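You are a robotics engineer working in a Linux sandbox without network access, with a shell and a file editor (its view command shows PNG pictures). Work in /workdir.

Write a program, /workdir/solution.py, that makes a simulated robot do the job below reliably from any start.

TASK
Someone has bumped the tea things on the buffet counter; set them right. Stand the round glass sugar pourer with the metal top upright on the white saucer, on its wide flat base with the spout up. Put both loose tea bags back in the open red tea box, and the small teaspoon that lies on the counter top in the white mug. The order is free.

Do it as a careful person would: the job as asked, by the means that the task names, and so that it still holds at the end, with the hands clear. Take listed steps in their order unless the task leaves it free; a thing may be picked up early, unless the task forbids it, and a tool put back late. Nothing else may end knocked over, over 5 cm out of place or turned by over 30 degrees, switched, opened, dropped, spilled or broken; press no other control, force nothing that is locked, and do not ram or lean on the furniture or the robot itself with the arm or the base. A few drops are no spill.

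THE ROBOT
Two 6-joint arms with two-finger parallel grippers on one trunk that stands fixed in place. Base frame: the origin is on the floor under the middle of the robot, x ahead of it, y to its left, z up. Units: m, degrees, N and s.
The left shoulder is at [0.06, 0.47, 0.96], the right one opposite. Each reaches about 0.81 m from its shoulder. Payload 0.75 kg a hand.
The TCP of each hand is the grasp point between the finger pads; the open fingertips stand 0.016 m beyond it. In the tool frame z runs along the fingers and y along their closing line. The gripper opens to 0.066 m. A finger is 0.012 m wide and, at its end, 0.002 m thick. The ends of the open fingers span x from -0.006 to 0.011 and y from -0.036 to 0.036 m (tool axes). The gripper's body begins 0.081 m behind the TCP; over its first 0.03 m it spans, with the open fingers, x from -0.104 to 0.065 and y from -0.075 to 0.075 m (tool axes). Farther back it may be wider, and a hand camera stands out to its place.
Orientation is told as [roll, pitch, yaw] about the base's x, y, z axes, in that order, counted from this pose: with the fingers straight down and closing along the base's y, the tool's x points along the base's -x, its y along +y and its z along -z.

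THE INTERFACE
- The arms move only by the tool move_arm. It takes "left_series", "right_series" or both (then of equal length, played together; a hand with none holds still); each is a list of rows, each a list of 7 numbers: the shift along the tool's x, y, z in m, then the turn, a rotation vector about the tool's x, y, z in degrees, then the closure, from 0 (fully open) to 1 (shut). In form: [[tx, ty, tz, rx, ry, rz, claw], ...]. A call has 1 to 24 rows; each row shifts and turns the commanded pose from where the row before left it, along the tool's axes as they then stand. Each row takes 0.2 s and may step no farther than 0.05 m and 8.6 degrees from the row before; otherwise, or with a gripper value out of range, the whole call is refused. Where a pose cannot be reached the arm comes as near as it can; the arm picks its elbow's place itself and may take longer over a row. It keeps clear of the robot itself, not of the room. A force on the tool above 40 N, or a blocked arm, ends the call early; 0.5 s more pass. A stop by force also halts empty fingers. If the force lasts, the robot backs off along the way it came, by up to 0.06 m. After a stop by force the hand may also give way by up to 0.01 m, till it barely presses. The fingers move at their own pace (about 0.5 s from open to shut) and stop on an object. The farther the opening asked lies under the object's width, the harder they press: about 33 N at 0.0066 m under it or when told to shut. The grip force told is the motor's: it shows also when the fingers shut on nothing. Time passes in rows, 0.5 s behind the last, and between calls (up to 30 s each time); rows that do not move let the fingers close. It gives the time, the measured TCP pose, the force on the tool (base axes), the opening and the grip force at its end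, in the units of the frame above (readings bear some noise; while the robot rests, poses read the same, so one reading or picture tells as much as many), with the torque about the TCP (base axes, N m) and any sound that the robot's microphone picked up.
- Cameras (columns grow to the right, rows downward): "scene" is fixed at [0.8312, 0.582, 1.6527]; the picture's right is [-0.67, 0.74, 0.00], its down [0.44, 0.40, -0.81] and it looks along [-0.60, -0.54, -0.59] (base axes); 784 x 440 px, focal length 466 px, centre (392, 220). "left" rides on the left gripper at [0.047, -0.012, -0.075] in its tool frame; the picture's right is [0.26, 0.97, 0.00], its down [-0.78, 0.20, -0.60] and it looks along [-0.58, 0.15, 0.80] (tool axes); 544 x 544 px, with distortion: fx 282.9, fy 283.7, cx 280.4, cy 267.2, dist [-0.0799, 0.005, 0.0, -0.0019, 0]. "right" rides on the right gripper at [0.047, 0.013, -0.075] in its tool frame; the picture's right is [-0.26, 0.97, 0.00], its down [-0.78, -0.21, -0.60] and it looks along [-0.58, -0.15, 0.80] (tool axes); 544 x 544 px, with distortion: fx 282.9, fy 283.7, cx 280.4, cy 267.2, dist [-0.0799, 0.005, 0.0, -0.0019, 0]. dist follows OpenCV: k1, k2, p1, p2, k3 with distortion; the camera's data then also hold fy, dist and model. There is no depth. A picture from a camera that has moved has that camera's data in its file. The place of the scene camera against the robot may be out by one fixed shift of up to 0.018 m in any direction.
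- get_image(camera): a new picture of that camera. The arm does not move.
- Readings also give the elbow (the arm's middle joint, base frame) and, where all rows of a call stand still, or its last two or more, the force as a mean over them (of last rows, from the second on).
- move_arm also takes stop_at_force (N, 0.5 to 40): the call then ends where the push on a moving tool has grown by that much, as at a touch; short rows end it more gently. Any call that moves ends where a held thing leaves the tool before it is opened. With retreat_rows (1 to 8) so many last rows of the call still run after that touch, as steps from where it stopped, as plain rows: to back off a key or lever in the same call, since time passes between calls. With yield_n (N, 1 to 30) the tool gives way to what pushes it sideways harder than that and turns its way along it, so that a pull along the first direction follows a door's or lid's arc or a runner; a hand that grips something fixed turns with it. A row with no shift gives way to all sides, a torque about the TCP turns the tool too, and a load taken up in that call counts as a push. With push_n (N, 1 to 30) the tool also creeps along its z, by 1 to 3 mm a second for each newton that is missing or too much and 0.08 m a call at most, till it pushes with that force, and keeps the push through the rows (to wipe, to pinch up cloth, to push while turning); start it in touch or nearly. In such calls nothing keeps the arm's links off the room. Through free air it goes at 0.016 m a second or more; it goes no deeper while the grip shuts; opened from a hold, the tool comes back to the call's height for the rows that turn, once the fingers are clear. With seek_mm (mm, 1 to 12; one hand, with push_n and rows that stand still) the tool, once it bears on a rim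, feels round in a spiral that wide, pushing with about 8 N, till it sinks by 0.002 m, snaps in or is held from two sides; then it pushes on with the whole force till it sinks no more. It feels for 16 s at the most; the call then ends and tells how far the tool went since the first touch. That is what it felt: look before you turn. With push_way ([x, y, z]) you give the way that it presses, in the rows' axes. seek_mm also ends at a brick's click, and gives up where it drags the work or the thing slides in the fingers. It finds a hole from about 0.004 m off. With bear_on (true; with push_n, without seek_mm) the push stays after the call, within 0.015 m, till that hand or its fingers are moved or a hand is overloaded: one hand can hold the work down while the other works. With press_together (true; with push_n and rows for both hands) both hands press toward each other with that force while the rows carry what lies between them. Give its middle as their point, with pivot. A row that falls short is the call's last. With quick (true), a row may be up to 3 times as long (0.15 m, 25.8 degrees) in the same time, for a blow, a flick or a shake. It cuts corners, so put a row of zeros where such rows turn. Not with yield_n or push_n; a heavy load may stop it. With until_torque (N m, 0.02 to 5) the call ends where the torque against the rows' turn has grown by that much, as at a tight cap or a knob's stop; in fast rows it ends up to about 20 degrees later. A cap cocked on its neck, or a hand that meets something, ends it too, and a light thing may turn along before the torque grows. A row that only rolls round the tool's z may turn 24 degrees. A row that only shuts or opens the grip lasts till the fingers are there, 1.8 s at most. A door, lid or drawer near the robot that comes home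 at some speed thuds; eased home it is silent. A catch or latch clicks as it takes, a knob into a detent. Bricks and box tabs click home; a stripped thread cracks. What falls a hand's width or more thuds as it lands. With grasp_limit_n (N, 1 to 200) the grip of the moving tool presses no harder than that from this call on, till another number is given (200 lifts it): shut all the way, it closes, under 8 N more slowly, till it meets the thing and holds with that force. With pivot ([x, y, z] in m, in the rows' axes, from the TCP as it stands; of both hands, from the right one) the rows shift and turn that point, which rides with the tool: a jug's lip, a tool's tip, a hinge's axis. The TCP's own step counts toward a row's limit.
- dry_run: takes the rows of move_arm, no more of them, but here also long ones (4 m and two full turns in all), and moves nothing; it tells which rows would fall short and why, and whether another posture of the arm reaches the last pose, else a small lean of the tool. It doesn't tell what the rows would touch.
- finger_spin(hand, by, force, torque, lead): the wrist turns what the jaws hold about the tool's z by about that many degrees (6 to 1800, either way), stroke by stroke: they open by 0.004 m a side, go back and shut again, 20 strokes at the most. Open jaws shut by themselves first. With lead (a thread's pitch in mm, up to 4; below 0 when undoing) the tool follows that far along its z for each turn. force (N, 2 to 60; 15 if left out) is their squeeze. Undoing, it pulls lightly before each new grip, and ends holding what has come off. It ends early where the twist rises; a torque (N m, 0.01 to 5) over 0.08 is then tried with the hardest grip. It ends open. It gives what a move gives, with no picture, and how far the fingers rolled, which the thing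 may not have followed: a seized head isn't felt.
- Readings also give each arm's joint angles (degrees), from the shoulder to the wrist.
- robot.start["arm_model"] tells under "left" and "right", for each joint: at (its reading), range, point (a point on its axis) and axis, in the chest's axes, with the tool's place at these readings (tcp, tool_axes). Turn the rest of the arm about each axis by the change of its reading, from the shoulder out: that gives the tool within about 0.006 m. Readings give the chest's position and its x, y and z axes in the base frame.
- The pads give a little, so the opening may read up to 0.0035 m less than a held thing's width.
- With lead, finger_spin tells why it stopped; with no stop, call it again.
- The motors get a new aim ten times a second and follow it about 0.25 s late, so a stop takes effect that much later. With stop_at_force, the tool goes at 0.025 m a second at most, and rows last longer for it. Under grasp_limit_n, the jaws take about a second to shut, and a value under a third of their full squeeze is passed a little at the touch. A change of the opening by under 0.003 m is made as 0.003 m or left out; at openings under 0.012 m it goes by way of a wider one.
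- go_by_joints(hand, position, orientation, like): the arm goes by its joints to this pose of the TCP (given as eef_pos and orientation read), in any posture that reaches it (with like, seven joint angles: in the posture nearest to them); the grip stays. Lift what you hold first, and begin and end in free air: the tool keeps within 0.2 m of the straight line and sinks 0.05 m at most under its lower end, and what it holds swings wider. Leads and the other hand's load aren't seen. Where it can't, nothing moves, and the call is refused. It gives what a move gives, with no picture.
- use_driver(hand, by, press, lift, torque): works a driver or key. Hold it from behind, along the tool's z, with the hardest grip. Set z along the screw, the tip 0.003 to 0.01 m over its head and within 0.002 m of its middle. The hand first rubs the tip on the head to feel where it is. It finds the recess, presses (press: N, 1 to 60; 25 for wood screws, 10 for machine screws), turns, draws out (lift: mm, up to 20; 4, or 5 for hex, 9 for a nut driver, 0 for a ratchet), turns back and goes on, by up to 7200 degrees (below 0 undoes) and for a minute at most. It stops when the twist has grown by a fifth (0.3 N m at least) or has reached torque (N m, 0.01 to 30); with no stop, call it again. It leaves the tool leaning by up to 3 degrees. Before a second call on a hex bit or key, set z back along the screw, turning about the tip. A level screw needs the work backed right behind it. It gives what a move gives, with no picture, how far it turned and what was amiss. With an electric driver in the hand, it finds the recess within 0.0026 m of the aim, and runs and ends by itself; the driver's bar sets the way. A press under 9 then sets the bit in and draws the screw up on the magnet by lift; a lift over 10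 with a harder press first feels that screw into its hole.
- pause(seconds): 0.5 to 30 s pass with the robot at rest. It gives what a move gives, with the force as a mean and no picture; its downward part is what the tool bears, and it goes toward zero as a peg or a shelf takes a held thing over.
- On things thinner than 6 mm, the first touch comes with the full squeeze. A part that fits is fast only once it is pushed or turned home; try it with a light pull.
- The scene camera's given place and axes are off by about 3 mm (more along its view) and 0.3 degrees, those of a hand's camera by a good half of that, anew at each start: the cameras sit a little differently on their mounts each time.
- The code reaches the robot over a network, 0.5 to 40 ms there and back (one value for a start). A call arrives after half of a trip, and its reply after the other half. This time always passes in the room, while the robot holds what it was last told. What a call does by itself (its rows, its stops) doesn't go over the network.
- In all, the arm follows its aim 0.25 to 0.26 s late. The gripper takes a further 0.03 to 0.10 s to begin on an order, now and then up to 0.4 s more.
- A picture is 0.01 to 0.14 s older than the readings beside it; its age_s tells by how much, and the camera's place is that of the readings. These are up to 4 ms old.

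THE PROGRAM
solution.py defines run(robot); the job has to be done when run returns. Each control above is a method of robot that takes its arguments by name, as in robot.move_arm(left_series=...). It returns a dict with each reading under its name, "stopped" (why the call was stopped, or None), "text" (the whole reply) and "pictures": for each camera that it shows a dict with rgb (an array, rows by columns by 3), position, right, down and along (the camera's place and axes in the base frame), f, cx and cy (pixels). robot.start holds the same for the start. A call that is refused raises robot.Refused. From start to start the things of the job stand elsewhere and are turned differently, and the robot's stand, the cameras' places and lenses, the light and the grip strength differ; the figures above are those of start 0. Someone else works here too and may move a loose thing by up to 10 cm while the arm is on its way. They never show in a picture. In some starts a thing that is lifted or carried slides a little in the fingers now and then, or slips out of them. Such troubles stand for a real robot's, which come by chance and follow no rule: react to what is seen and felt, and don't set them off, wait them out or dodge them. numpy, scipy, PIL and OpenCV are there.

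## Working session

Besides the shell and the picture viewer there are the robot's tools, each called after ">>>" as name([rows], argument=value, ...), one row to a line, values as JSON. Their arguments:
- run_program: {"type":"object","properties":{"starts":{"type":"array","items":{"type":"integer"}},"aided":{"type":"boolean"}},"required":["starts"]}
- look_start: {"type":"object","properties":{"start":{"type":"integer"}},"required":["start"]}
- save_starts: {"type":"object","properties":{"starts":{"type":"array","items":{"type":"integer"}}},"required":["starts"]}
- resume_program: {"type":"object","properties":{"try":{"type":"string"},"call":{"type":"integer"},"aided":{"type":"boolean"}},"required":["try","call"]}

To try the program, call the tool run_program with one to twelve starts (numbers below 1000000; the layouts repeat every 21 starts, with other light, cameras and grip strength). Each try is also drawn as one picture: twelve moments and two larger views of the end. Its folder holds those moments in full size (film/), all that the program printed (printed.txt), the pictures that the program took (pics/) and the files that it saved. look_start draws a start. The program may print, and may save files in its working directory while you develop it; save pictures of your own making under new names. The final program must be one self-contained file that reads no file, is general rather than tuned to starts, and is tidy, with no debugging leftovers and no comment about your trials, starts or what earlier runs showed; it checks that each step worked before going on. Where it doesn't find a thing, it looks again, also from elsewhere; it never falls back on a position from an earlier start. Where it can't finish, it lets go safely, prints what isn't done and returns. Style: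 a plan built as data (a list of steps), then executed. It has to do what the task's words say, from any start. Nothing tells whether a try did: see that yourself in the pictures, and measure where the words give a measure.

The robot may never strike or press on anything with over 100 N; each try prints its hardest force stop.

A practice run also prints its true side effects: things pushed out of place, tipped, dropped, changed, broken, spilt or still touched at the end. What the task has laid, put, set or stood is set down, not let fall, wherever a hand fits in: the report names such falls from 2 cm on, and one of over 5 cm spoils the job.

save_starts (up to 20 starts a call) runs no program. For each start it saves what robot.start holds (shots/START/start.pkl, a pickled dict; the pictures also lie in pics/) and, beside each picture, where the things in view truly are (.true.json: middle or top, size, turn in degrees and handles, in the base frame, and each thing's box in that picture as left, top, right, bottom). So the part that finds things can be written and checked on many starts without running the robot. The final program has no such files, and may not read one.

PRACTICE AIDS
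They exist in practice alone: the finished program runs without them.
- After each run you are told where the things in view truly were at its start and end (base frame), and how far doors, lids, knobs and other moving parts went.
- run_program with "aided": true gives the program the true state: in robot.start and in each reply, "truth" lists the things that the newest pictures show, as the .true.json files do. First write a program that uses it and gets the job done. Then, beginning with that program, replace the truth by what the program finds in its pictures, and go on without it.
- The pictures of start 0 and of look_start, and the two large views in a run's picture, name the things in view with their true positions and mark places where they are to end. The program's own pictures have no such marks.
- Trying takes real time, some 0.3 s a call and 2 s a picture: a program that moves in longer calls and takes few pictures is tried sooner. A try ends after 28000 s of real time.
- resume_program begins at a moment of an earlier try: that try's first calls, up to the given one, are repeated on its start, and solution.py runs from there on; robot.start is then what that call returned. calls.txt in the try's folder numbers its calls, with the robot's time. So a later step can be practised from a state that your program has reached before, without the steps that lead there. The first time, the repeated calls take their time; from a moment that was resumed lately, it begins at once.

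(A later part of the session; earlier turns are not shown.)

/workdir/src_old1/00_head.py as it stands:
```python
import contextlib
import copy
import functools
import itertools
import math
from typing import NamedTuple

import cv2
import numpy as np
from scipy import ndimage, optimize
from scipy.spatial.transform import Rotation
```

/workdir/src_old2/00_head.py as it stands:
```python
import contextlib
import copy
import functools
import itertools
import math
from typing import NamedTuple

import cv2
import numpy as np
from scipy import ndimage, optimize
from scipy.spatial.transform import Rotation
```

>>> run_program(starts=[42,45,56,58], aided=true)

```text
start 42: the program ran to its end; ended at 379 s after 188 calls; force stops 0; side effects: none; picture: runs/021_start42/film.png
truly, at the start (base frame, m): sugar pourer middle [0.464, -0.062, 0.931], turned 169.0 degrees; saucer middle [0.36, 0.022, 0.91], turned -93.0 degrees; tea bag middle [0.324, 0.167, 0.905], turned 35.0 degrees; tea box middle [0.577, 0.189, 0.939], turned 104.0 degrees; tea bag middle [0.311, 0.308, 0.905], turned -61.0 degrees; teaspoon middle [0.337, -0.109, 0.907], turned -177.0 degrees; mug middle [0.338, -0.206, 0.947], turned -179.0 degrees; walnut half middle [0.422, 0.511, 0.975], turned -88.0 degrees; walnut half middle [0.413, 0.514, 0.962], turned -170.0 degrees; prune middle [0.407, 0.404, 0.957], turned -153.0 degrees; walnut half middle [0.411, 0.563, 0.965], turned -108.0 degrees; walnut half middle [0.41, 0.582, 0.974], turned -179.0 degrees; walnut half middle [0.416, 0.524, 0.949], turned 116.0 degrees; prune middle [0.39, 0.382, 0.948], turned -114.0 degrees; walnut half middle [0.437, 0.555, 0.969], turned 123.0 degrees; walnut half middle [0.435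, 0.536, 0.96], turned -51.0 degrees
truly, at the end (base frame, m): sugar pourer middle [0.36, 0.031, 0.974], turned -135.0 degrees; saucer middle [0.36, 0.022, 0.91], turned -93.0 degrees; tea box middle [0.577, 0.189, 0.939], turned 104.0 degrees; teaspoon middle [0.372, -0.215, 0.97], turned 127.0 degrees; mug middle [0.338, -0.206, 0.947], turned -179.0 degrees; walnut half middle [0.422, 0.511, 0.975], turned -88.0 degrees; walnut half middle [0.413, 0.514, 0.962], turned -170.0 degrees; prune middle [0.407, 0.404, 0.957], turned -153.0 degrees; walnut half middle [0.411, 0.563, 0.965], turned -108.0 degrees; walnut half middle [0.41, 0.582, 0.974], turned -179.0 degrees; walnut half middle [0.416, 0.524, 0.949], turned 116.0 degrees; prune middle [0.39, 0.382, 0.948], turned -114.0 degrees; walnut half middle [0.437, 0.555, 0.969], turned 123.0 degrees; walnut half middle [0.435, 0.536, 0.96], turned -51.0 degrees; walnut half middle [0.449, 0.505, 0.962], turned -177.0 degrees; prune middle [0.409, 0.412, 0.941], turned -163.0 degrees

start 45: the program ran to its end; ended at 375 s after 178 calls; force stops 0; side effects: none; picture: runs/021_start45/film.png
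truly, at the start (base frame, m): sugar pourer middle [0.551, -0.077, 0.93], turned 150.0 degrees; saucer middle [0.461, 0.016, 0.91], turned 170.0 degrees; tea bag middle [0.425, 0.139, 0.905], turned -106.0 degrees; tea box middle [0.552, 0.136, 0.939], turned -6.0 degrees; tea bag middle [0.382, 0.232, 0.905], turned 62.0 degrees; teaspoon middle [0.429, -0.13, 0.907], turned -2.0 degrees; mug middle [0.414, -0.219, 0.947], turned -96.0 degrees; walnut half middle [0.503, 0.497, 0.975], turned -89.0 degrees; walnut half middle [0.494, 0.5, 0.962], turned -171.0 degrees; walnut half middle [0.492, 0.568, 0.974], turned -180.0 degrees; walnut half middle [0.492, 0.549, 0.965], turned -110.0 degrees; prune middle [0.485, 0.39, 0.957], turned -154.0 degrees; prune middle [0.468, 0.369, 0.948], turned -115.0 degrees; walnut half middle [0.497, 0.51, 0.949], turned 115.0 degrees; walnut half middle [0.498, 0.544, 0.951], turned 87.0 degrees; walnut half middle [0.519, 0.54, 0.969], turned 122.0 degrees
truly, at the end (base frame, m): sugar pourer middle [0.456, 0.009, 0.976], turned -111.0 degrees; saucer middle [0.461, 0.016, 0.91], turned 170.0 degrees; tea box middle [0.552, 0.136, 0.939], turned -6.0 degrees; teaspoon middle [0.425, -0.183, 0.97], turned -117.0 degrees; mug middle [0.414, -0.219, 0.947], turned -96.0 degrees; walnut half middle [0.503, 0.497, 0.975], turned -89.0 degrees; walnut half middle [0.494, 0.5, 0.962], turned -171.0 degrees; walnut half middle [0.492, 0.568, 0.974], turned -180.0 degrees; walnut half middle [0.492, 0.549, 0.965], turned -110.0 degrees; prune middle [0.485, 0.39, 0.957], turned -154.0 degrees; prune middle [0.468, 0.369, 0.948], turned -115.0 degrees; walnut half middle [0.498, 0.544, 0.951], turned 87.0 degrees; walnut half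 middle [0.519, 0.54, 0.969], turned 122.0 degrees; walnut half middle [0.516, 0.521, 0.96], turned -52.0 degrees; prune middle [0.487, 0.398, 0.941], turned -164.0 degrees; walnut half middle [0.529, 0.49, 0.962], turned -178.0 degrees

start 56: the program ran to its end; ended at 964 s after 415 calls; force stops 0; side effects: none; picture: runs/021_start56/film.png
truly, at the start (base frame, m): sugar pourer middle [0.546, -0.042, 0.93], turned 178.0 degrees; saucer middle [0.445, 0.03, 0.91], turned -1.0 degrees; tea bag middle [0.409, 0.178, 0.905], turned -47.0 degrees; tea box middle [0.53, 0.171, 0.939], turned 3.0 degrees; tea bag middle [0.346, 0.323, 0.905], turned -90.0 degrees; teaspoon middle [0.41, -0.093, 0.907], turned 178.0 degrees; mug middle [0.441, -0.198, 0.947], turned -47.0 degrees; walnut half middle [0.422, 0.519, 0.975], turned -80.0 degrees; walnut half middle [0.413, 0.521, 0.962], turned -161.0 degrees; walnut half middle [0.403, 0.569, 0.965], turned -100.0 degrees; walnut half middle [0.4, 0.588, 0.974], turned -170.0 degrees; prune middle [0.422, 0.411, 0.957], turned -145.0 degrees; walnut half middle [0.414, 0.531, 0.949], turned 124.0 degrees; walnut half middle [0.431, 0.565, 0.969], turned 132.0 degrees; walnut half middle [0.431, 0.545, 0.96], turned -43.0 degrees; prune middle [0.409, 0.387, 0.948], turned -106.0 degrees
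truly, at the end (base frame, m): sugar pourer middle [0.444, 0.029, 0.974], turned -110.0 degrees; saucer middle [0.443, 0.03, 0.91], turned -1.0 degrees; tea bag middle [0.557, 0.169, 0.924]; tea box middle [0.53, 0.171, 0.939], turned 3.0 degrees; tea bag middle [0.525, 0.163, 0.924]; teaspoon middle [0.451, -0.188, 0.971], turned 168.0 degrees; mug middle [0.441, -0.198, 0.947], turned -47.0 degrees; walnut half middle [0.422, 0.519, 0.975], turned -80.0 degrees; walnut half middle [0.413, 0.521, 0.962], turned -161.0 degrees; walnut half middle [0.403, 0.569, 0.965], turned -100.0 degrees; walnut half middle [0.4, 0.588, 0.974], turned -170.0 degrees; prune middle [0.422, 0.411, 0.957], turned -145.0 degrees; walnut half middle [0.431, 0.565, 0.969], turned 132.0 degrees; walnut half middle [0.431, 0.545, 0.96], turned -43.0 degrees; prune middle [0.409, 0.387, 0.948], turned -106.0 degrees; walnut half middle [0.449, 0.517, 0.962], turned -169.0 degrees
Not done: put the teaspoon in the mug (the teaspoon is not to be seen).

start 58: the program ran to its end; ended at 849 s after 391 calls; force stops 0; side effects: prune tipped; prune tipped; prune tipped; prune tipped; prune tipped; prune was pushed out of place; picture: runs/021_start58/film.png
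truly, at the start (base frame, m): sugar pourer middle [0.536, -0.086, 0.931], turned 166.0 degrees; saucer middle [0.441, -0.01, 0.91], turned -177.0 degrees; tea bag middle [0.351, 0.163, 0.905], turned -167.0 degrees; tea box middle [0.528, 0.128, 0.939], turned -1.0 degrees; tea bag middle [0.352, 0.242, 0.905], turned -59.0 degrees; teaspoon middle [0.368, -0.118, 0.907], turned -179.0 degrees; mug middle [0.392, -0.223, 0.947], turned 141.0 degrees; walnut half middle [0.449, 0.484, 0.975], turned -85.0 degrees; walnut half middle [0.44, 0.487, 0.962], turned -166.0 degrees; walnut half middle [0.432, 0.554, 0.974], turned -175.0 degrees; walnut half middle [0.434, 0.535, 0.965], turned -105.0 degrees; walnut half middle [0.442, 0.496, 0.949], turned 120.0 degrees; walnut half middle [0.461, 0.528, 0.969], turned 127.0 degrees; walnut half middle [0.44, 0.53, 0.951], turned 92.0 degrees; walnut half middle [0.46, 0.509, 0.96], turned -48.0 degrees; walnut half middle [0.446, 0.589, 0.977], turned -155.0 degrees
truly, at the end (base frame, m): sugar pourer middle [0.443, -0.009, 0.974], turned -92.0 degrees; saucer middle [0.439, -0.011, 0.91], turned -174.0 degrees; tea box middle [0.55, 0.12, 0.939], turned -2.0 degrees; tea bag middle [0.594, 0.122, 0.923]; teaspoon middle [0.419, -0.238, 0.967], turned 140.0 degrees; mug middle [0.392, -0.223, 0.947], turned 141.0 degrees; walnut half middle [0.449, 0.484, 0.975], turned -85.0 degrees; walnut half middle [0.44, 0.487, 0.962], turned -166.0 degrees; walnut half middle [0.432, 0.554, 0.974], turned -175.0 degrees; walnut half middle [0.434, 0.535, 0.965], turned -105.0 degrees; walnut half middle [0.461, 0.528, 0.969], turned 127.0 degrees; walnut half middle [0.44, 0.53, 0.951], turned 92.0 degrees; walnut half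 middle [0.46, 0.509, 0.96], turned -48.0 degrees; walnut half middle [0.446, 0.589, 0.977], turned -156.0 degrees; walnut half middle [0.436, 0.581, 0.965], turned -12.0 degrees; walnut half middle [0.476, 0.48, 0.962], turned -174.0 degrees
```

```bash
cd /workdir; awk 'NR%12==0' /tmp/mon.txt | head -20; for s in 58; do sed -n '/^put the/,$p' runs/021_start$s/notes.txt | grep -v "TEXT" | sed 's/  */ /g; s/array//' | cut -c1-130 | head -120; done
```

```text
put the first tea bag in the tea box 35
 plan left BagToBox 5.5 [ -0.015 -20.83 -2.82 0.064 180. ] 0
 find first tea bag [0.7 0.54 0.54] (([0.35 , 0.166, 0.9 ]), 103) [0.0006 0.2691]
 confirm first tea bag 0.1241 [0.0079 0.0798]
 find first tea bag [0.54 0.3 0.3 ] (([0.385, 0.1 , 0.9 ]), 101) [0.0752 2.2471]
 plan left BagToBox 4.6 [ 0.016 34.575 -1.958 0.066 0. ] 0
 find first tea bag [0.72 0.56 0.56] (([0.386, 0.1 , 0.9 ]), 101) [0.0009 0.0524]
 confirm first tea bag 0.545 [0.0003 0.4287]
 down [-0. -0.9 3.5] [ 2.9 -0.9 7. ] 109
 shut 0.0 22.9 [-0.3 -0.5 1.6]
 find first tea bag [0.53 0.3 0.26] (([0.389, 0.105, 0.9 ]), 69) [ 0.0061 32.0339]
 confirm first tea bag 0.4725 [0.0004 2.9371]
 down [ 2.7 -0.6 7.3] [-0.1 -0.2 12.3] 93
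 shut 0.0 6.9 [ 3.3 -0.5 6.8]
 find first tea bag [0.73 0.56 0.28] (([0.392, 0.102, 0.9 ]), 59) [ 0.0041 10.1723]
 confirm first tea bag 0.5138 [0.0002 0.9115]
 down [ 1.8 -1.1 8.7] [-0.9 -0.7 22. ] 85
 shut 0.0 8.7 [ 1.9 -1. 8.4]
TROUBLE the fingers missed the first tea bag 86
FAULT the fingers missed the first tea bag
 find saucer [0.82 0.63] (([ 0.442, -0.005, 0.9 ]), 0) [0.0002 0. ]
 find mug [0.61 0.47] (([ 0.409, -0.229, 0.9 ]), 144) [0.0004 0. ]
 find tea box [0.36 0.29] (([0.548, 0.126, 0.9 ]), -1) [0.0224 1.0356]
 find sugar pourer [0.5 0.38 0.31] (([ 0.537, -0.081, 0.931]), 86) [0.0005 0.2271]
 find first tea bag [0.61 0.47] (([0.391, 0.102, 0.9 ]), 58) [0.0012 0.5213]
 find second tea bag [0.59 0.45] (([0.349, 0.245, 0.9 ]), 31) [0.0004 0.1284]
 find teaspoon [0.25 0.2 ] (([ 0.373, -0.115, 0.9 ]), -177) [0.0007 0.1301]
put the first tea bag in the tea box 123
 plan left BagToBox 9.3 [ 0.016 -12.198 -1.794 0.066 0. ] 0
 plan left BagToBoxByItsEnds 14.2 [ 0.002 31.2 -0.186 0.066 0. ] 0
 plan right BagToBox 18.4 [ 0.016 -31.438 -3.948 0.063 0. ] 0
 plan right BagToBoxByItsEnds 292.0 [ 0.002 -4.186 -3.993 0.066 0. ] 0
 find first tea bag [0.68 0.52] (([0.392, 0.101, 0.9 ]), 58) [0.0012 0.1742]
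 confirm first tea bag 0.5377 [0.0005 0.673 ]
 down [0.4 1.2 2.5] [ 2.1 -2.8 7. ] 72
 shut 0.0023 16.1 [ 0.4 1.4 -0. ]
 escape [-0.0087 -0.005 0.002 ] 2.2172 2.2755
 lifted true-expected [-2. -4. 11.] tilt None op 0.0023
 release 6.9 [ -0.027 0.008 0.041 40.025 -65.537 1.277] el 58
 viewpoint 8.1531 [ -0.033 -0.1039 0.0023 -13.2593 34.0866 22.5568]
 find tea box [0.54 0.42] (([0.549, 0.128, 0.9 ]), -1) [0.002 0.0579]
 above true-expected [ -9. -11. 5.] tilt None op 0.0023
 confirm tea box out of sight
 set [-0.8 0.7 0.3] 0.0023 [ 2.9 -3.4 5.6]
 set true-expected [ -9. -11. 4.] tilt None op 0.0023
 viewpoint 8.2739 [ -0.0114 -0.0076 0.0108 -19.5555 34.7418 18.5959]
 find tea box [0.52 0.4 ] (([0.549, 0.127, 0.9 ]), -1) [0.001 0.0926]
 after off target [-9. -3. 9.] tilt None call 149
put the second tea bag in the tea box 150
 plan left BagToBox 3.5 [ -0.015 -34.761 0.724 0.065 180. ] 0
 find second tea bag [0.73 0.56 0.56] (([0.349, 0.246, 0.9 ]), 31) [0.0007 0.107 ]
 confirm second tea bag 0.5196 [0.0004 0.1804]
 down [-0.6 -1.2 2.4] [ 0.6 -1.7 6.9] 116
 shut 0.0011 15.1 [-0.1 -1. 1.6]
 lifted true-expected [-1. -3. 14.] tilt None op 0.0011
 release 2.3 [ 0.025 -0.007 0.007 102.369 69.192 -13.142] el 64
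 find tea box [] None None
 STOPPED call 165 stopped in row 2 (left hand): the held thing left the tool; the commanded pose is now the measured one
TROUBLE the left arm stopped: stopped in row 2 (left hand): the held thing left the tool; the commanded pose is now the measured o
FAULT the left arm stopped: stopped in row 2 (left hand): the held thing left the tool; the commanded pose is now the measured one
 find saucer [0.81 0.62] (([ 0.442, -0.005, 0.9 ]), 0) [0.0001 0. ]
 find mug [0.64 0.5 ] (([ 0.409, -0.229, 0.9 ]), 140) [0.0003 0. ]
 find tea box [0.49 0.38] (([0.549, 0.126, 0.9 ]), -1) [0.0018 0.1256]
 find sugar pourer [0.51 0.39 0.34] (([ 0.537, -0.081, 0.931]), 86) [0.0004 0.2747]
 find second tea bag [0.26] (([0.601, 0.195, 0.9 ]), 144) None
 find first tea bag [] None None
 find teaspoon [0.3 0.23] (([ 0.372, -0.114, 0.9 ]), -177) [0.0005 0.1885]
put the second tea bag in the tea box 204
 plan left BagToBox 18.6 [ 0.016 17.237 3.994 0.05 180. ] 0
 plan left BagToBoxByItsEnds 176.0 [ -0.002 -2.762 3.93 0.066 180. ] 0
 plan right BagToBox 773.5 [ 0.012 16.011 -3.921 0.061 180. ] 0
 plan right BagToBoxByItsEnds 478.0 [ 0.002 44.934 3.86 0.066 0. ] 0
 plan left BagToBox 18.6 [ 0.016 17.237 3.994 0.05 180. ] 2
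 plan left BagToBoxByItsEnds 176.0 [ -0.002 -2.762 3.93 0.066 180. ] 2
 plan right BagToBox 780.8 [ -0.015 23.602 -3.868 0.05 180. ] 2
 plan right BagToBoxByItsEnds 478.0 [ 0.002 44.934 3.86 0.066 0. ] 2
 find second tea bag [0.5 0.38 0.27] (([0.601, 0.195, 0.9 ]), 145) [0.0008 0.6764]
 confirm second tea bag 0.4254 [0.0009 0.6185]
 down [ 0.6 -0.6 2.4] [ 7.9 -4.6 7.9] 59
 shut 0.0015 15.3 [-0.5 -0.9 2.1]
 escape [0.0174 0.0101 0.002 ] 5.1975 15.452
 lifted true-expected [ -4. -11. 6.] tilt None op 0.0015
 release 4.8 [ -0.006 -0.009 0.025 -94.478 -62.429 0.687] el 61
 find tea box [0.47 0.36] (([0.55 , 0.126, 0.9 ]), -1) [0.0017 0.2928]
 above true-expected [-1. -2. 6.] tilt None op 0.0015
 confirm tea box out of sight
 set [ 0.4 0.5 -0. ] 0.0015 [ 3.1 -1.5 6.4]
 set true-expected [-3. -1. 7.] tilt None op 0.0015
 find tea box [0.53 0.4 ] (([0.552, 0.127, 0.9 ]), -2) [0.0019 1.346 ]
 after off target [-12. -3. 8.] tilt None call 231
put the teaspoon in the mug 232
 plan right SpoonToMug 5.3 [-0.039 -5.179 5.862 0.029 0. ] 0
 find teaspoon [0.32 0.24 0.19] (([ 0.377, -0.113, 0.9 ]), -177) [0.0043 0.0806]
 confirm teaspoon 0.3339 [0.0014 0.5809]
 down [-0.5 1. 0.4] [3.5 4.1 5.3] 58
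 shut 0.0076 28.9 [-0.4 0.3 -1.4]
 escape [-0.0087 0.0052 0.002 ] 3.4809 3.5099
 lifted true-expected [-8. -4. 7.] tilt 1 op 0.0076
 release 1.7 [ -0.011 -0. 0.004 143.372 -15.865 -0.887] el 97
 find mug [0.6 0.46] (([ 0.409, -0.229, 0.9 ]), 140) [0.0005 0. ]
 above true-expected [-10. 1. -4.] tilt 74 op 0.0076
 confirm mug out of sight
 STOPPED call 253 stopped in row 19 (right hand): the held thing left the tool; the commanded pose is now the measured one
TROUBLE the right arm stopped: stopped in row 19 (right hand): the held thing left the tool; the commanded pose is now the measure
 find mug [0.57 0.44] (([ 0.409, -0.229, 0.9 ]), 140) [0.0005 0. ]
 spoon in mug 0.3468
 after off target [10. -9. 67.] tilt 60 call 258
stand the sugar pourer on the saucer 259
 plan right PourerToSaucer 29.9 [ 0.046 -21.789 -19.976 0.003 -36.353 0. ] 0
 plan left PourerToSaucer 43.0 [ 0.043 49.026 -20.655 0.011 38.844 180. ] 0
 find sugar pourer [0.61 0.47] (([ 0.537, -0.081, 0.931]), 86) [0.0005 0.3206]
 confirm sugar pourer 0.3692 [0.0016 0.3531]
 down [-0.1 0.5 1.4] [-3.4 -2.7 4.3] 52
 shut 0.054 5.8 [ 1.5 -1.3 -1.3]
 swing 2.0896 [ 0.0298 -0.0131 -0.0179 -41.0667 -24.0003] elbow [52, 51, 51, 53, 59, 67]
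 STOPPED call 273 stopped in row 8 (right hand): the held thing left the tool; the commanded pose is now the measured one
TROUBLE the right arm stopped: stopped in row 8 (right hand): the held thing left the tool; the commanded pose is now the measured
FAULT the right arm stopped: stopped in row 8 (right hand): the held thing left the tool; the commanded pose is now the measured o
 find saucer [0.79 0.61] (([ 0.44 , -0.006, 0.9 ]), 0) [0.0022 0. ]
 find mug [0.61 0.47] (([ 0.409, -0.229, 0.9 ]), 140) [0.0002 0. ]awk: fatal: cannot open file `/tmp/mon.txt' for reading: No such file or directory
```

View /workdir/runs/021_start58/film.png

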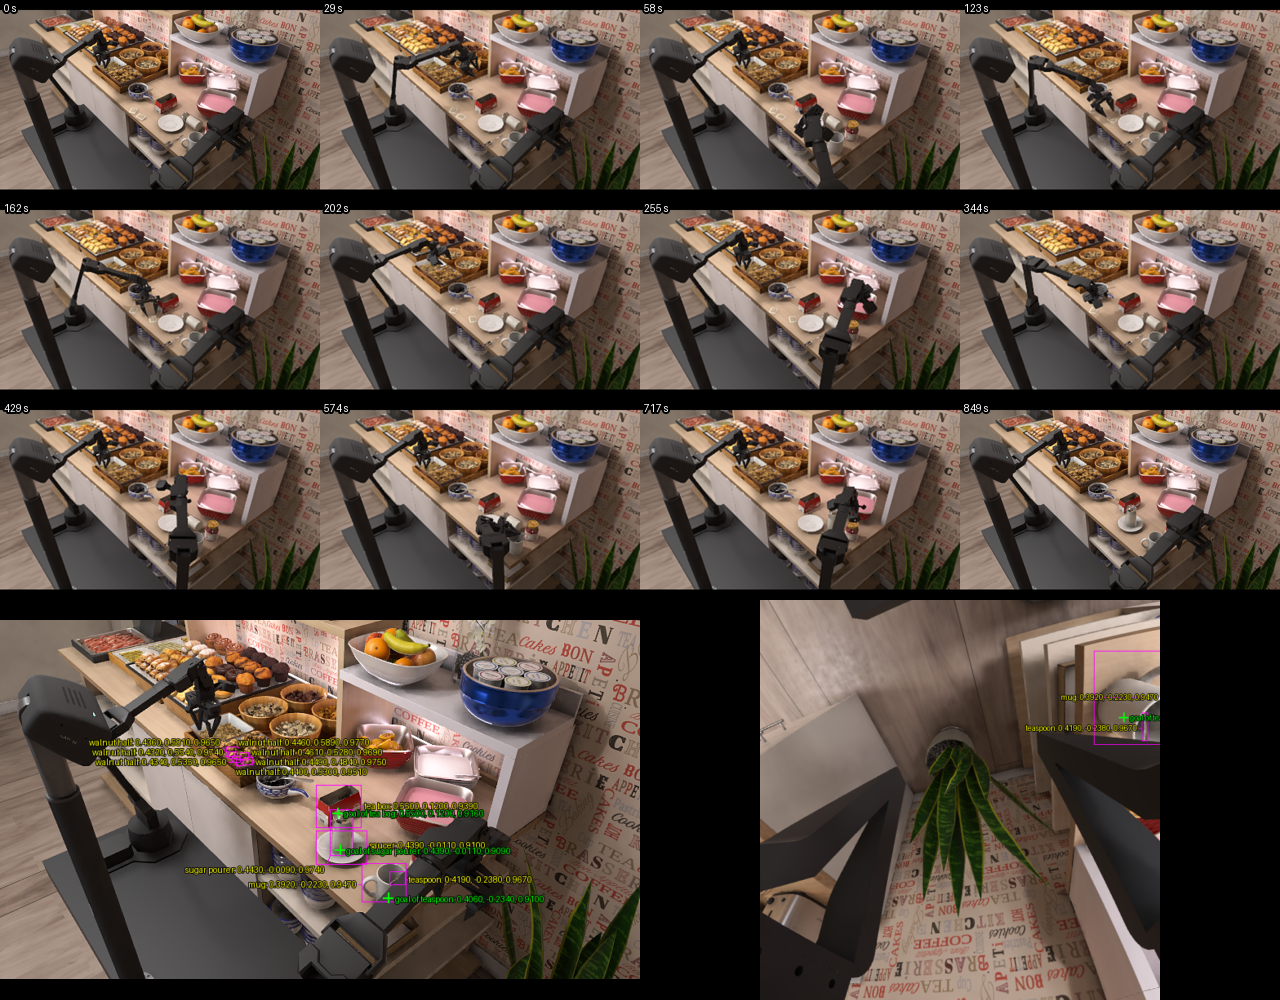

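```bash
cd /workdir && wc -l src/*.py rec.py && cat src/00_head.py src/60_job.py
```

```text
   13 src/00_head.py
  117 src/10_kin.py
  203 src/20_cal.py
  210 src/30_arm.py
  143 src/40_shapes.py
  134 src/45_find.py
  112 src/50_room.py
   97 src/55_plan.py
  305 src/57_ways.py
  102 src/58_world.py
  326 src/60_job.py
   55 rec.py
 1817 total
import contextlib
import copy
import functools
import itertools
import math
import operator
from typing import NamedTuple

import cv2
import numpy as np
from scipy import ndimage, optimize
from scipy.spatial.transform import Rotation

# ---------------------------------------------------------------- the job

class Goal(NamedTuple):
    """What a step is to bring about, and how that is seen."""
    target: str
    reached: callable       # World's test, given the thing, the target and some views
    sights: np.ndarray      # the points to look at for it, in the target's frame
    slope: float            # how steeply to look down at them


class Step(NamedTuple):
    text: str
    thing: str
    ways: tuple
    goal: Goal


IN_BOX = Goal("tea box", World.bag_is_in, np.r_[elements(rectangle(0.064, 0.025, BOX_HEIGHT), 0.025)[0],
                                                elements(rectangle(0.1, 0.07, 0), 0.05)[0]], 90)
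IN_MUG = Goal("mug", World.spoon_is_in, np.r_[ring(0.05, 0.13, 10), ring(0.02, 0.02, 10)], 90)
ON_SAUCER = Goal("saucer", World.pourer_is_on, np.r_[ring(0.06, 0.02, 10), ring(0.03, 0.14, 10)], 45)

PLAN = [
    Step("put the first tea bag in the tea box", "first tea bag", (BagToBox, BagToBoxByItsEnds), IN_BOX),
    Step("put the second tea bag in the tea box", "second tea bag", (BagToBox, BagToBoxByItsEnds), IN_BOX),
    Step("put the teaspoon in the mug", "teaspoon", (SpoonToMug,), IN_MUG),
    Step("stand the sugar pourer on the saucer", "sugar pourer", (PourerToSaucer,), ON_SAUCER),
]
# Places of the right hand for the survey, with its lean and roll; the left hand's are their mirror image.
SURVEY = (((0.42, -0.38, 1.15), 40, -150), ((0.50, -0.20, 1.15), 25, -150), ((0.38, -0.12, 1.15), 20, -70),
          ((0.32, -0.16, 1.15), 5, 30), ((0.25, -0.18, 1.16), 50, 130), ((0.40, 0.0, 1.18), 45, 150),
          ((0.50, -0.20, 1.15), 30, 150))
TRIES = 5           # for each step
FAULTS = (Trouble, ValueError, cv2.error)


class Job:
    def __init__(self, robot):
        self.arms = {side: Arm(robot, side) for side in ("left", "right")}
        self.calibration = Calibration({side: arm.chain for side, arm in self.arms.items()})
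        self.calibrated = False
        self.world = World()
        self.done = set()                                       # names of the things that are in their places
        self.faults = {step.thing: [] for step in PLAN}         # what went wrong with each thing

    # ---- looking

    def look(self, arm, load=None):
        view = arm.look(load)
        view.pose = self.calibration.camera(view)[0]
        return view

    def look_round(self, variation):
        """Pictures of the whole counter from both hands."""
        views = []
        for arm, mirror in ((self.arms["left"], -1), (self.arms["right"], 1)):
            arm.synchronise()
            arm.set_opening(FULL_OPENING)
            for place, lean, roll in SURVEY:
                place = np.add(place, np.multiply(variation, (0.02, -0.04, 0.01))) * [1, mirror, 1]
                goal = arm.chain.solve(arm.leaning(place, lean, roll * mirror * (1 - 0.15 * variation)))
                arm.follow(np.linspace(arm.joints, goal, 11)[1:], still=3)
                views.append(self.look(arm))
            arm.follow(np.linspace(arm.joints, arm.home + arm.offsets, 11)[1:])
        return views

    def calibrate(self, views):
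        """Learn the arms' errors from the pictures: by their features first, then also by the things in them."""
        for view in views:
            self.calibration.add(view)
        matches = self.calibration.solve()
        note('matches',matches)  #dbg
        if min(matches.values()) < 60:
            raise Trouble("the hand cameras' pictures do not match")
        for _ in range(2):
            found = [thing for thing in self.world.things.values() if thing.shape is not SPOON
                     and self.world.find(thing, views, None if thing.pose is None else 0.01)]
            marks = [landmark(thing.shape, thing.pose, views) for thing in found]
            self.calibration.landmarks = [mark for mark in marks if len(mark[1]) > 1]
            self.calibration.solve()
        for side, arm in self.arms.items():
            arm.offsets = self.calibration.joint_offsets(side)
            note(side,arm.offsets,self.calibration.errors[side][6:9]*1000)  #dbg
        self.calibrated = True

    def survey(self, variation):
        """Look over the counter: where the things are, and whether what was done still holds."""
        things = self.world.things
        self.park()
        views = self.look_round(variation)
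        try:
            if not self.calibrated:
                self.calibrate(views)
            self.world.update(views, [things[name] for name in self.done])
        finally:
            for view in views:
                view.cache.clear()
        self.done -= {name for name, thing in things.items() if thing.shape is BAG and thing.pose is not None}
        self.done = self.done | {"sugar pourer"} if self.world.pourer_stands() else self.done - {"sugar pourer"}

    def look_at(self, arm, space, points, near, load=None, **options):
        goal = viewpoint(arm, space, points, near, load, **options)
        arm.follow(*route(arm, space, goal, load), still=3, speed=1 if load is None else 0.6)
        return self.look(arm, load)

    def locate(self, arm, space, thing, near, load=None, **options):
        """Have a fresh look at a thing, and at its surroundings if it isn't there; tells whether it has stayed."""
        before = thing.pose
        views = [self.look_at(arm, space, thing.outline(), near, load, **options)]
        shifts = list(ring(0.07, 0.0, 3)[:3])
        while not self.world.find(thing, views, 0.12):
            if not shifts:
                raise Trouble(f"the {thing.name} is not where it was")
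            shift = shifts.pop()
            points = before.p + shift + ring(0.07, thing.shape.level, 16)
            views.append(self.look_at(arm, space, points, near.moved(shift + 0.04 * UP), load, **options))
        return thing.pose.gap(before)[0] < 0.008

    def confirm(self, arm, thing, load=None):
        """Whether a thing is still in its place, as far as the hand sees it from where it is."""
        view = self.look(arm, load)
        if view.sees(view.project(thing.outline())).mean() < 0.45:
            note('  confirm',thing.name,'out of sight')  #dbg
            return True
        find = nearby(thing.shape, thing.pose, [view], 0.002)
        note('  confirm',thing.name,find.score,np.array(find.pose.gap(thing.pose)))  #dbg
        return find.score > thing.shape.enough * 0.8 and find.pose.gap(thing.pose)[0] < 0.005

    def check(self, step, arm):
        """Whether a step has worked, by a look at its target and, in doubt, another from elsewhere."""
        thing, target = self.world.things[step.thing], self.world.things[step.goal.target]
        space, near = self.world.space(), arm.tool
        arm.set_opening(FULL_OPENING)
        for shift, slope in (((0, 0, 0), step.goal.slope), ((-0.03, 0, 0.05), step.goal.slope - 12)):
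            view = self.look_at(arm, space, target.pose.apply(step.goal.sights), near.moved(shift), slope=slope)
            if step.goal.reached(self.world, thing, target, [view]):
                return True
        return False

    # ---- moving a thing

    def choose(self, step, *without):
        """The cheapest transfer for a step, if need be as if some other things were gone."""
        thing, target = self.world.things[step.thing], self.world.things[step.goal.target]
        for missing in (thing, target):
            if missing.pose is None:
                raise Trouble(f"the {missing.name} is not to be seen")
        space, middle, transfers = self.world.space(thing, *without), (thing.pose.p + target.pose.p) / 2, []
        arms = sorted(self.arms.values(), key=lambda arm: np.linalg.norm(middle - arm.chain.shoulder))
        for arm, way in itertools.product(arms, step.ways):
            transfers.append(way(arm, thing, target, REGRIP + 6 * len(self.faults[step.thing])).plan(space))
            note(' plan',arm.side,way.__name__,round(transfers[-1].cost,1),np.array(transfers[-1].grip).round(3),len(without))  #dbg
            if transfers[-1].cost < EASY:
                break
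        return min(transfers, key=lambda transfer: transfer.cost)

    def bring(self, arm, space, goal, load=None):
        arm.follow(*route(arm, space, arm.chain.solve(goal), load), speed=0.7 if load is None else 0.5, still=2)
        arm.settle(goal, 0.0025)

    def take(self, transfer):
        """Grip and lift a thing; tells whether it was still there to be taken as planned."""
        arm, thing, space = transfer.arm, transfer.thing, self.world.space(transfer.thing)
        height, wary = transfer.clearance, True
        while height > transfer.clearance - 0.004:
            arm.set_opening(FULL_OPENING)
            if not self.locate(arm, space, thing, transfer.grip_pose(0.06)):
                return False
            arm.set_opening(transfer.grips(*transfer.grip)[1])
            self.bring(arm, space, transfer.grip_pose(transfer.hover))
            if wary and not self.confirm(arm, thing):
                wary = False
                continue
            arm.go_through(transfer.grip_pose(0.012), speed=0.25)
            arm.settle(transfer.grip_pose(0.012))
            arm.go_through(transfer.grip_pose(height), speed=0.12)
            note('  down',((arm.tool.p-transfer.grip_pose().p)*1000).round(1),arm.force,int(arm.joints[2]))  #dbg
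            transfer.close(height)
            note('  shut',arm.opening,arm.reply[arm.side+'_finger_force'],((arm.tool.p-transfer.grip_pose().p)*1000).round(1))  #dbg
            if transfer.holding():
                transfer.lift(space)
                spy('lifted',transfer,self.look(arm))  #dbg
                return True
            self.let_go(transfer)
            height -= 0.0015
        thing.doubts.append(thing.pose.p)
        raise Trouble(f"the fingers missed the {thing.name}")

    def set_down(self, transfer, release):
        """Lower the thing to a pose of the hand, let go and rise."""
        arm = transfer.arm
        transfer.prepare()
        arm.go_through(release.moved(-transfer.sink * UP), speed=0.2)
        note('  set',((arm.tool.p-release.p)*1000).round(1),arm.opening,arm.force)  #dbg
        spy('set',transfer,self.look(arm))  #dbg
        if not transfer.holding():
            raise Trouble(f"the {transfer.thing.name} has slipped out")
        transfer.thing.pose, transfer.hold = release @ transfer.hold, None
        arm.set_opening(transfer.let_go, still=4)
        arm.rise(0.07)

    def deliver(self, transfer):
        arm, target, wary = transfer.arm, transfer.target, True
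        for _ in range(4):
            space, load = self.world.space(transfer.thing), transfer.load()
            cost = transfer.plan_release(space)
            note('  release',round(cost,1),transfer.release.round(3),'el',int(arm.chain.solve(transfer.release_pose())[2]))  #dbg
            if cost > transfer.regrip + 1:
                raise Trouble(f"the {transfer.thing.name} needs another grip")
            if self.locate(arm, space, target, transfer.release_pose(transfer.entry), load, freedom=transfer.freedom):
                self.bring(arm, space, transfer.release_pose(transfer.entry), load)
                spy('above',transfer,self.look(arm))  #dbg
                if not transfer.holding():
                    raise Trouble(f"the {transfer.thing.name} has slipped out")
                if not wary or self.confirm(arm, target, load):
                    return self.set_down(transfer, transfer.release_pose())
                wary = False
        raise Trouble(f"the {target.name} does not stay in its place")

    def let_go(self, transfer):
        """Open the fingers and draw them back."""
        arm, transfer.hold = transfer.arm, None
        arm.set_opening(max(transfer.let_go, arm.opening), still=3)
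        arm.rise(0.05, way_in(arm.tool))

    def back_off(self, transfer):
        """Put down what the hand holds, on a free place or else right below it, and get clear."""
        arm = transfer.arm
        if transfer.rest is not None and transfer.hold is not None:
            transfer.thing.pose = None
            arm.shut(transfer.force)
        for _ in range(3):
            if transfer.rest is not None and transfer.holding():
                with contextlib.suppress(Trouble):
                    space = self.world.space(transfer.thing)
                    place = transfer.free_place(space)
                    note('  free place',(place@transfer.hold).p,transfer.rest.p,np.array((place@transfer.hold).gap(transfer.rest)))  #dbg
                    self.bring(arm, space, place.moved(0.03 * UP), transfer.load())
                    self.set_down(transfer, place)
        if transfer.rest is not None and transfer.holding():
            with contextlib.suppress(Trouble):
                arm.go_through(arm.tool.moved(UP * (COUNTER - arm.tool.apply(transfer.load())[:, 2].min())), speed=0.1)
        with contextlib.suppress(Trouble):
            self.let_go(transfer)

    def perform(self, step, transfer):
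        """Do a step, planning anew when its thing has been moved."""
        for _ in range(3):
            if transfer.cost > HOPELESS:
                raise Trouble(f"no hand gets at the {step.thing}")
            self.park(but=transfer.arm)
            try:
                if not self.take(transfer):
                    transfer = self.choose(step)
                    continue
                self.deliver(transfer)
            except FAULTS as fault:
                note('TROUBLE',fault,len(transfer.arm.robot.log))  #dbg
                lost_over_target = transfer.over_target()
                self.back_off(transfer)
                if not lost_over_target or transfer.thing.pose is not None:
                    raise
            reached = self.check(step, transfer.arm)  #dbg
            spy('after',transfer)  #dbg
            if not reached:  #dbg
            #FINAL if not self.check(step, transfer.arm):
                raise Trouble(f"the {step.thing} is not seen at the {step.goal.target}")
            return self.done.add(step.thing)
        raise Trouble(f"the {step.thing} does not stay in its place")

    def park(self, but=None):
        for arm in self.arms.values():
            if arm is not but and np.abs(arm.reading - arm.home).max() > 10:
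                home = arm.home + arm.offsets
                arm.follow(*([[home]] if self.world.corner is None else route(arm, self.world.space(), home)))

    # ---- the plan

    def pending(self):
        """The steps that are left; those that have failed again and again come last."""
        steps = [step for step in PLAN if step.thing not in self.done and len(self.faults[step.thing]) < TRIES]
        return sorted(steps, key=lambda step: len(self.faults[step.thing]) // 2)

    def work(self, steps):
        """Do steps in their order, till one fails. A thing that the others hem in is taken after them."""
        put_off = set()
        while steps:
            step = steps.pop(0)
            note(step.text,len(self.arms['left'].robot.log))  #dbg
            others = [self.world.things[other.thing] for other in steps]
            try:
                transfer = self.choose(step)
                if (others and step.thing not in put_off and transfer.cost > 2 * EASY
                        and self.choose(step, *others).cost < transfer.cost - 5):
                    put_off.add(step.thing)
                    steps.append(step)
                else:
                    self.perform(step, transfer)
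            except FAULTS as fault:
                note('FAULT',fault)  #dbg
                if not isinstance(fault,Trouble): import traceback; note(traceback.format_exc())  #dbg
                return self.faults[step.thing].append(fault)


def run(robot):
    job = Job(robot)
    failed_surveys = []
    for count in range(TRIES * len(PLAN)):
        try:
            job.survey(count % 2)
        except FAULTS as fault:
            note('FAULT survey',fault)  #dbg
            if not isinstance(fault,Trouble): import traceback; note(traceback.format_exc())  #dbg
            failed_surveys.append(fault)
            if len(failed_surveys) < 3:
                continue
            break
        if not job.pending():
            break
        job.work(job.pending())
    with contextlib.suppress(*FAULTS):
        job.park()
    for step in PLAN:
        if step.thing not in job.done:
            reasons = job.faults[step.thing] or failed_surveys or ["it did not hold"]
            print(f"Not done: {step.text} ({reasons[-1]}).")
```

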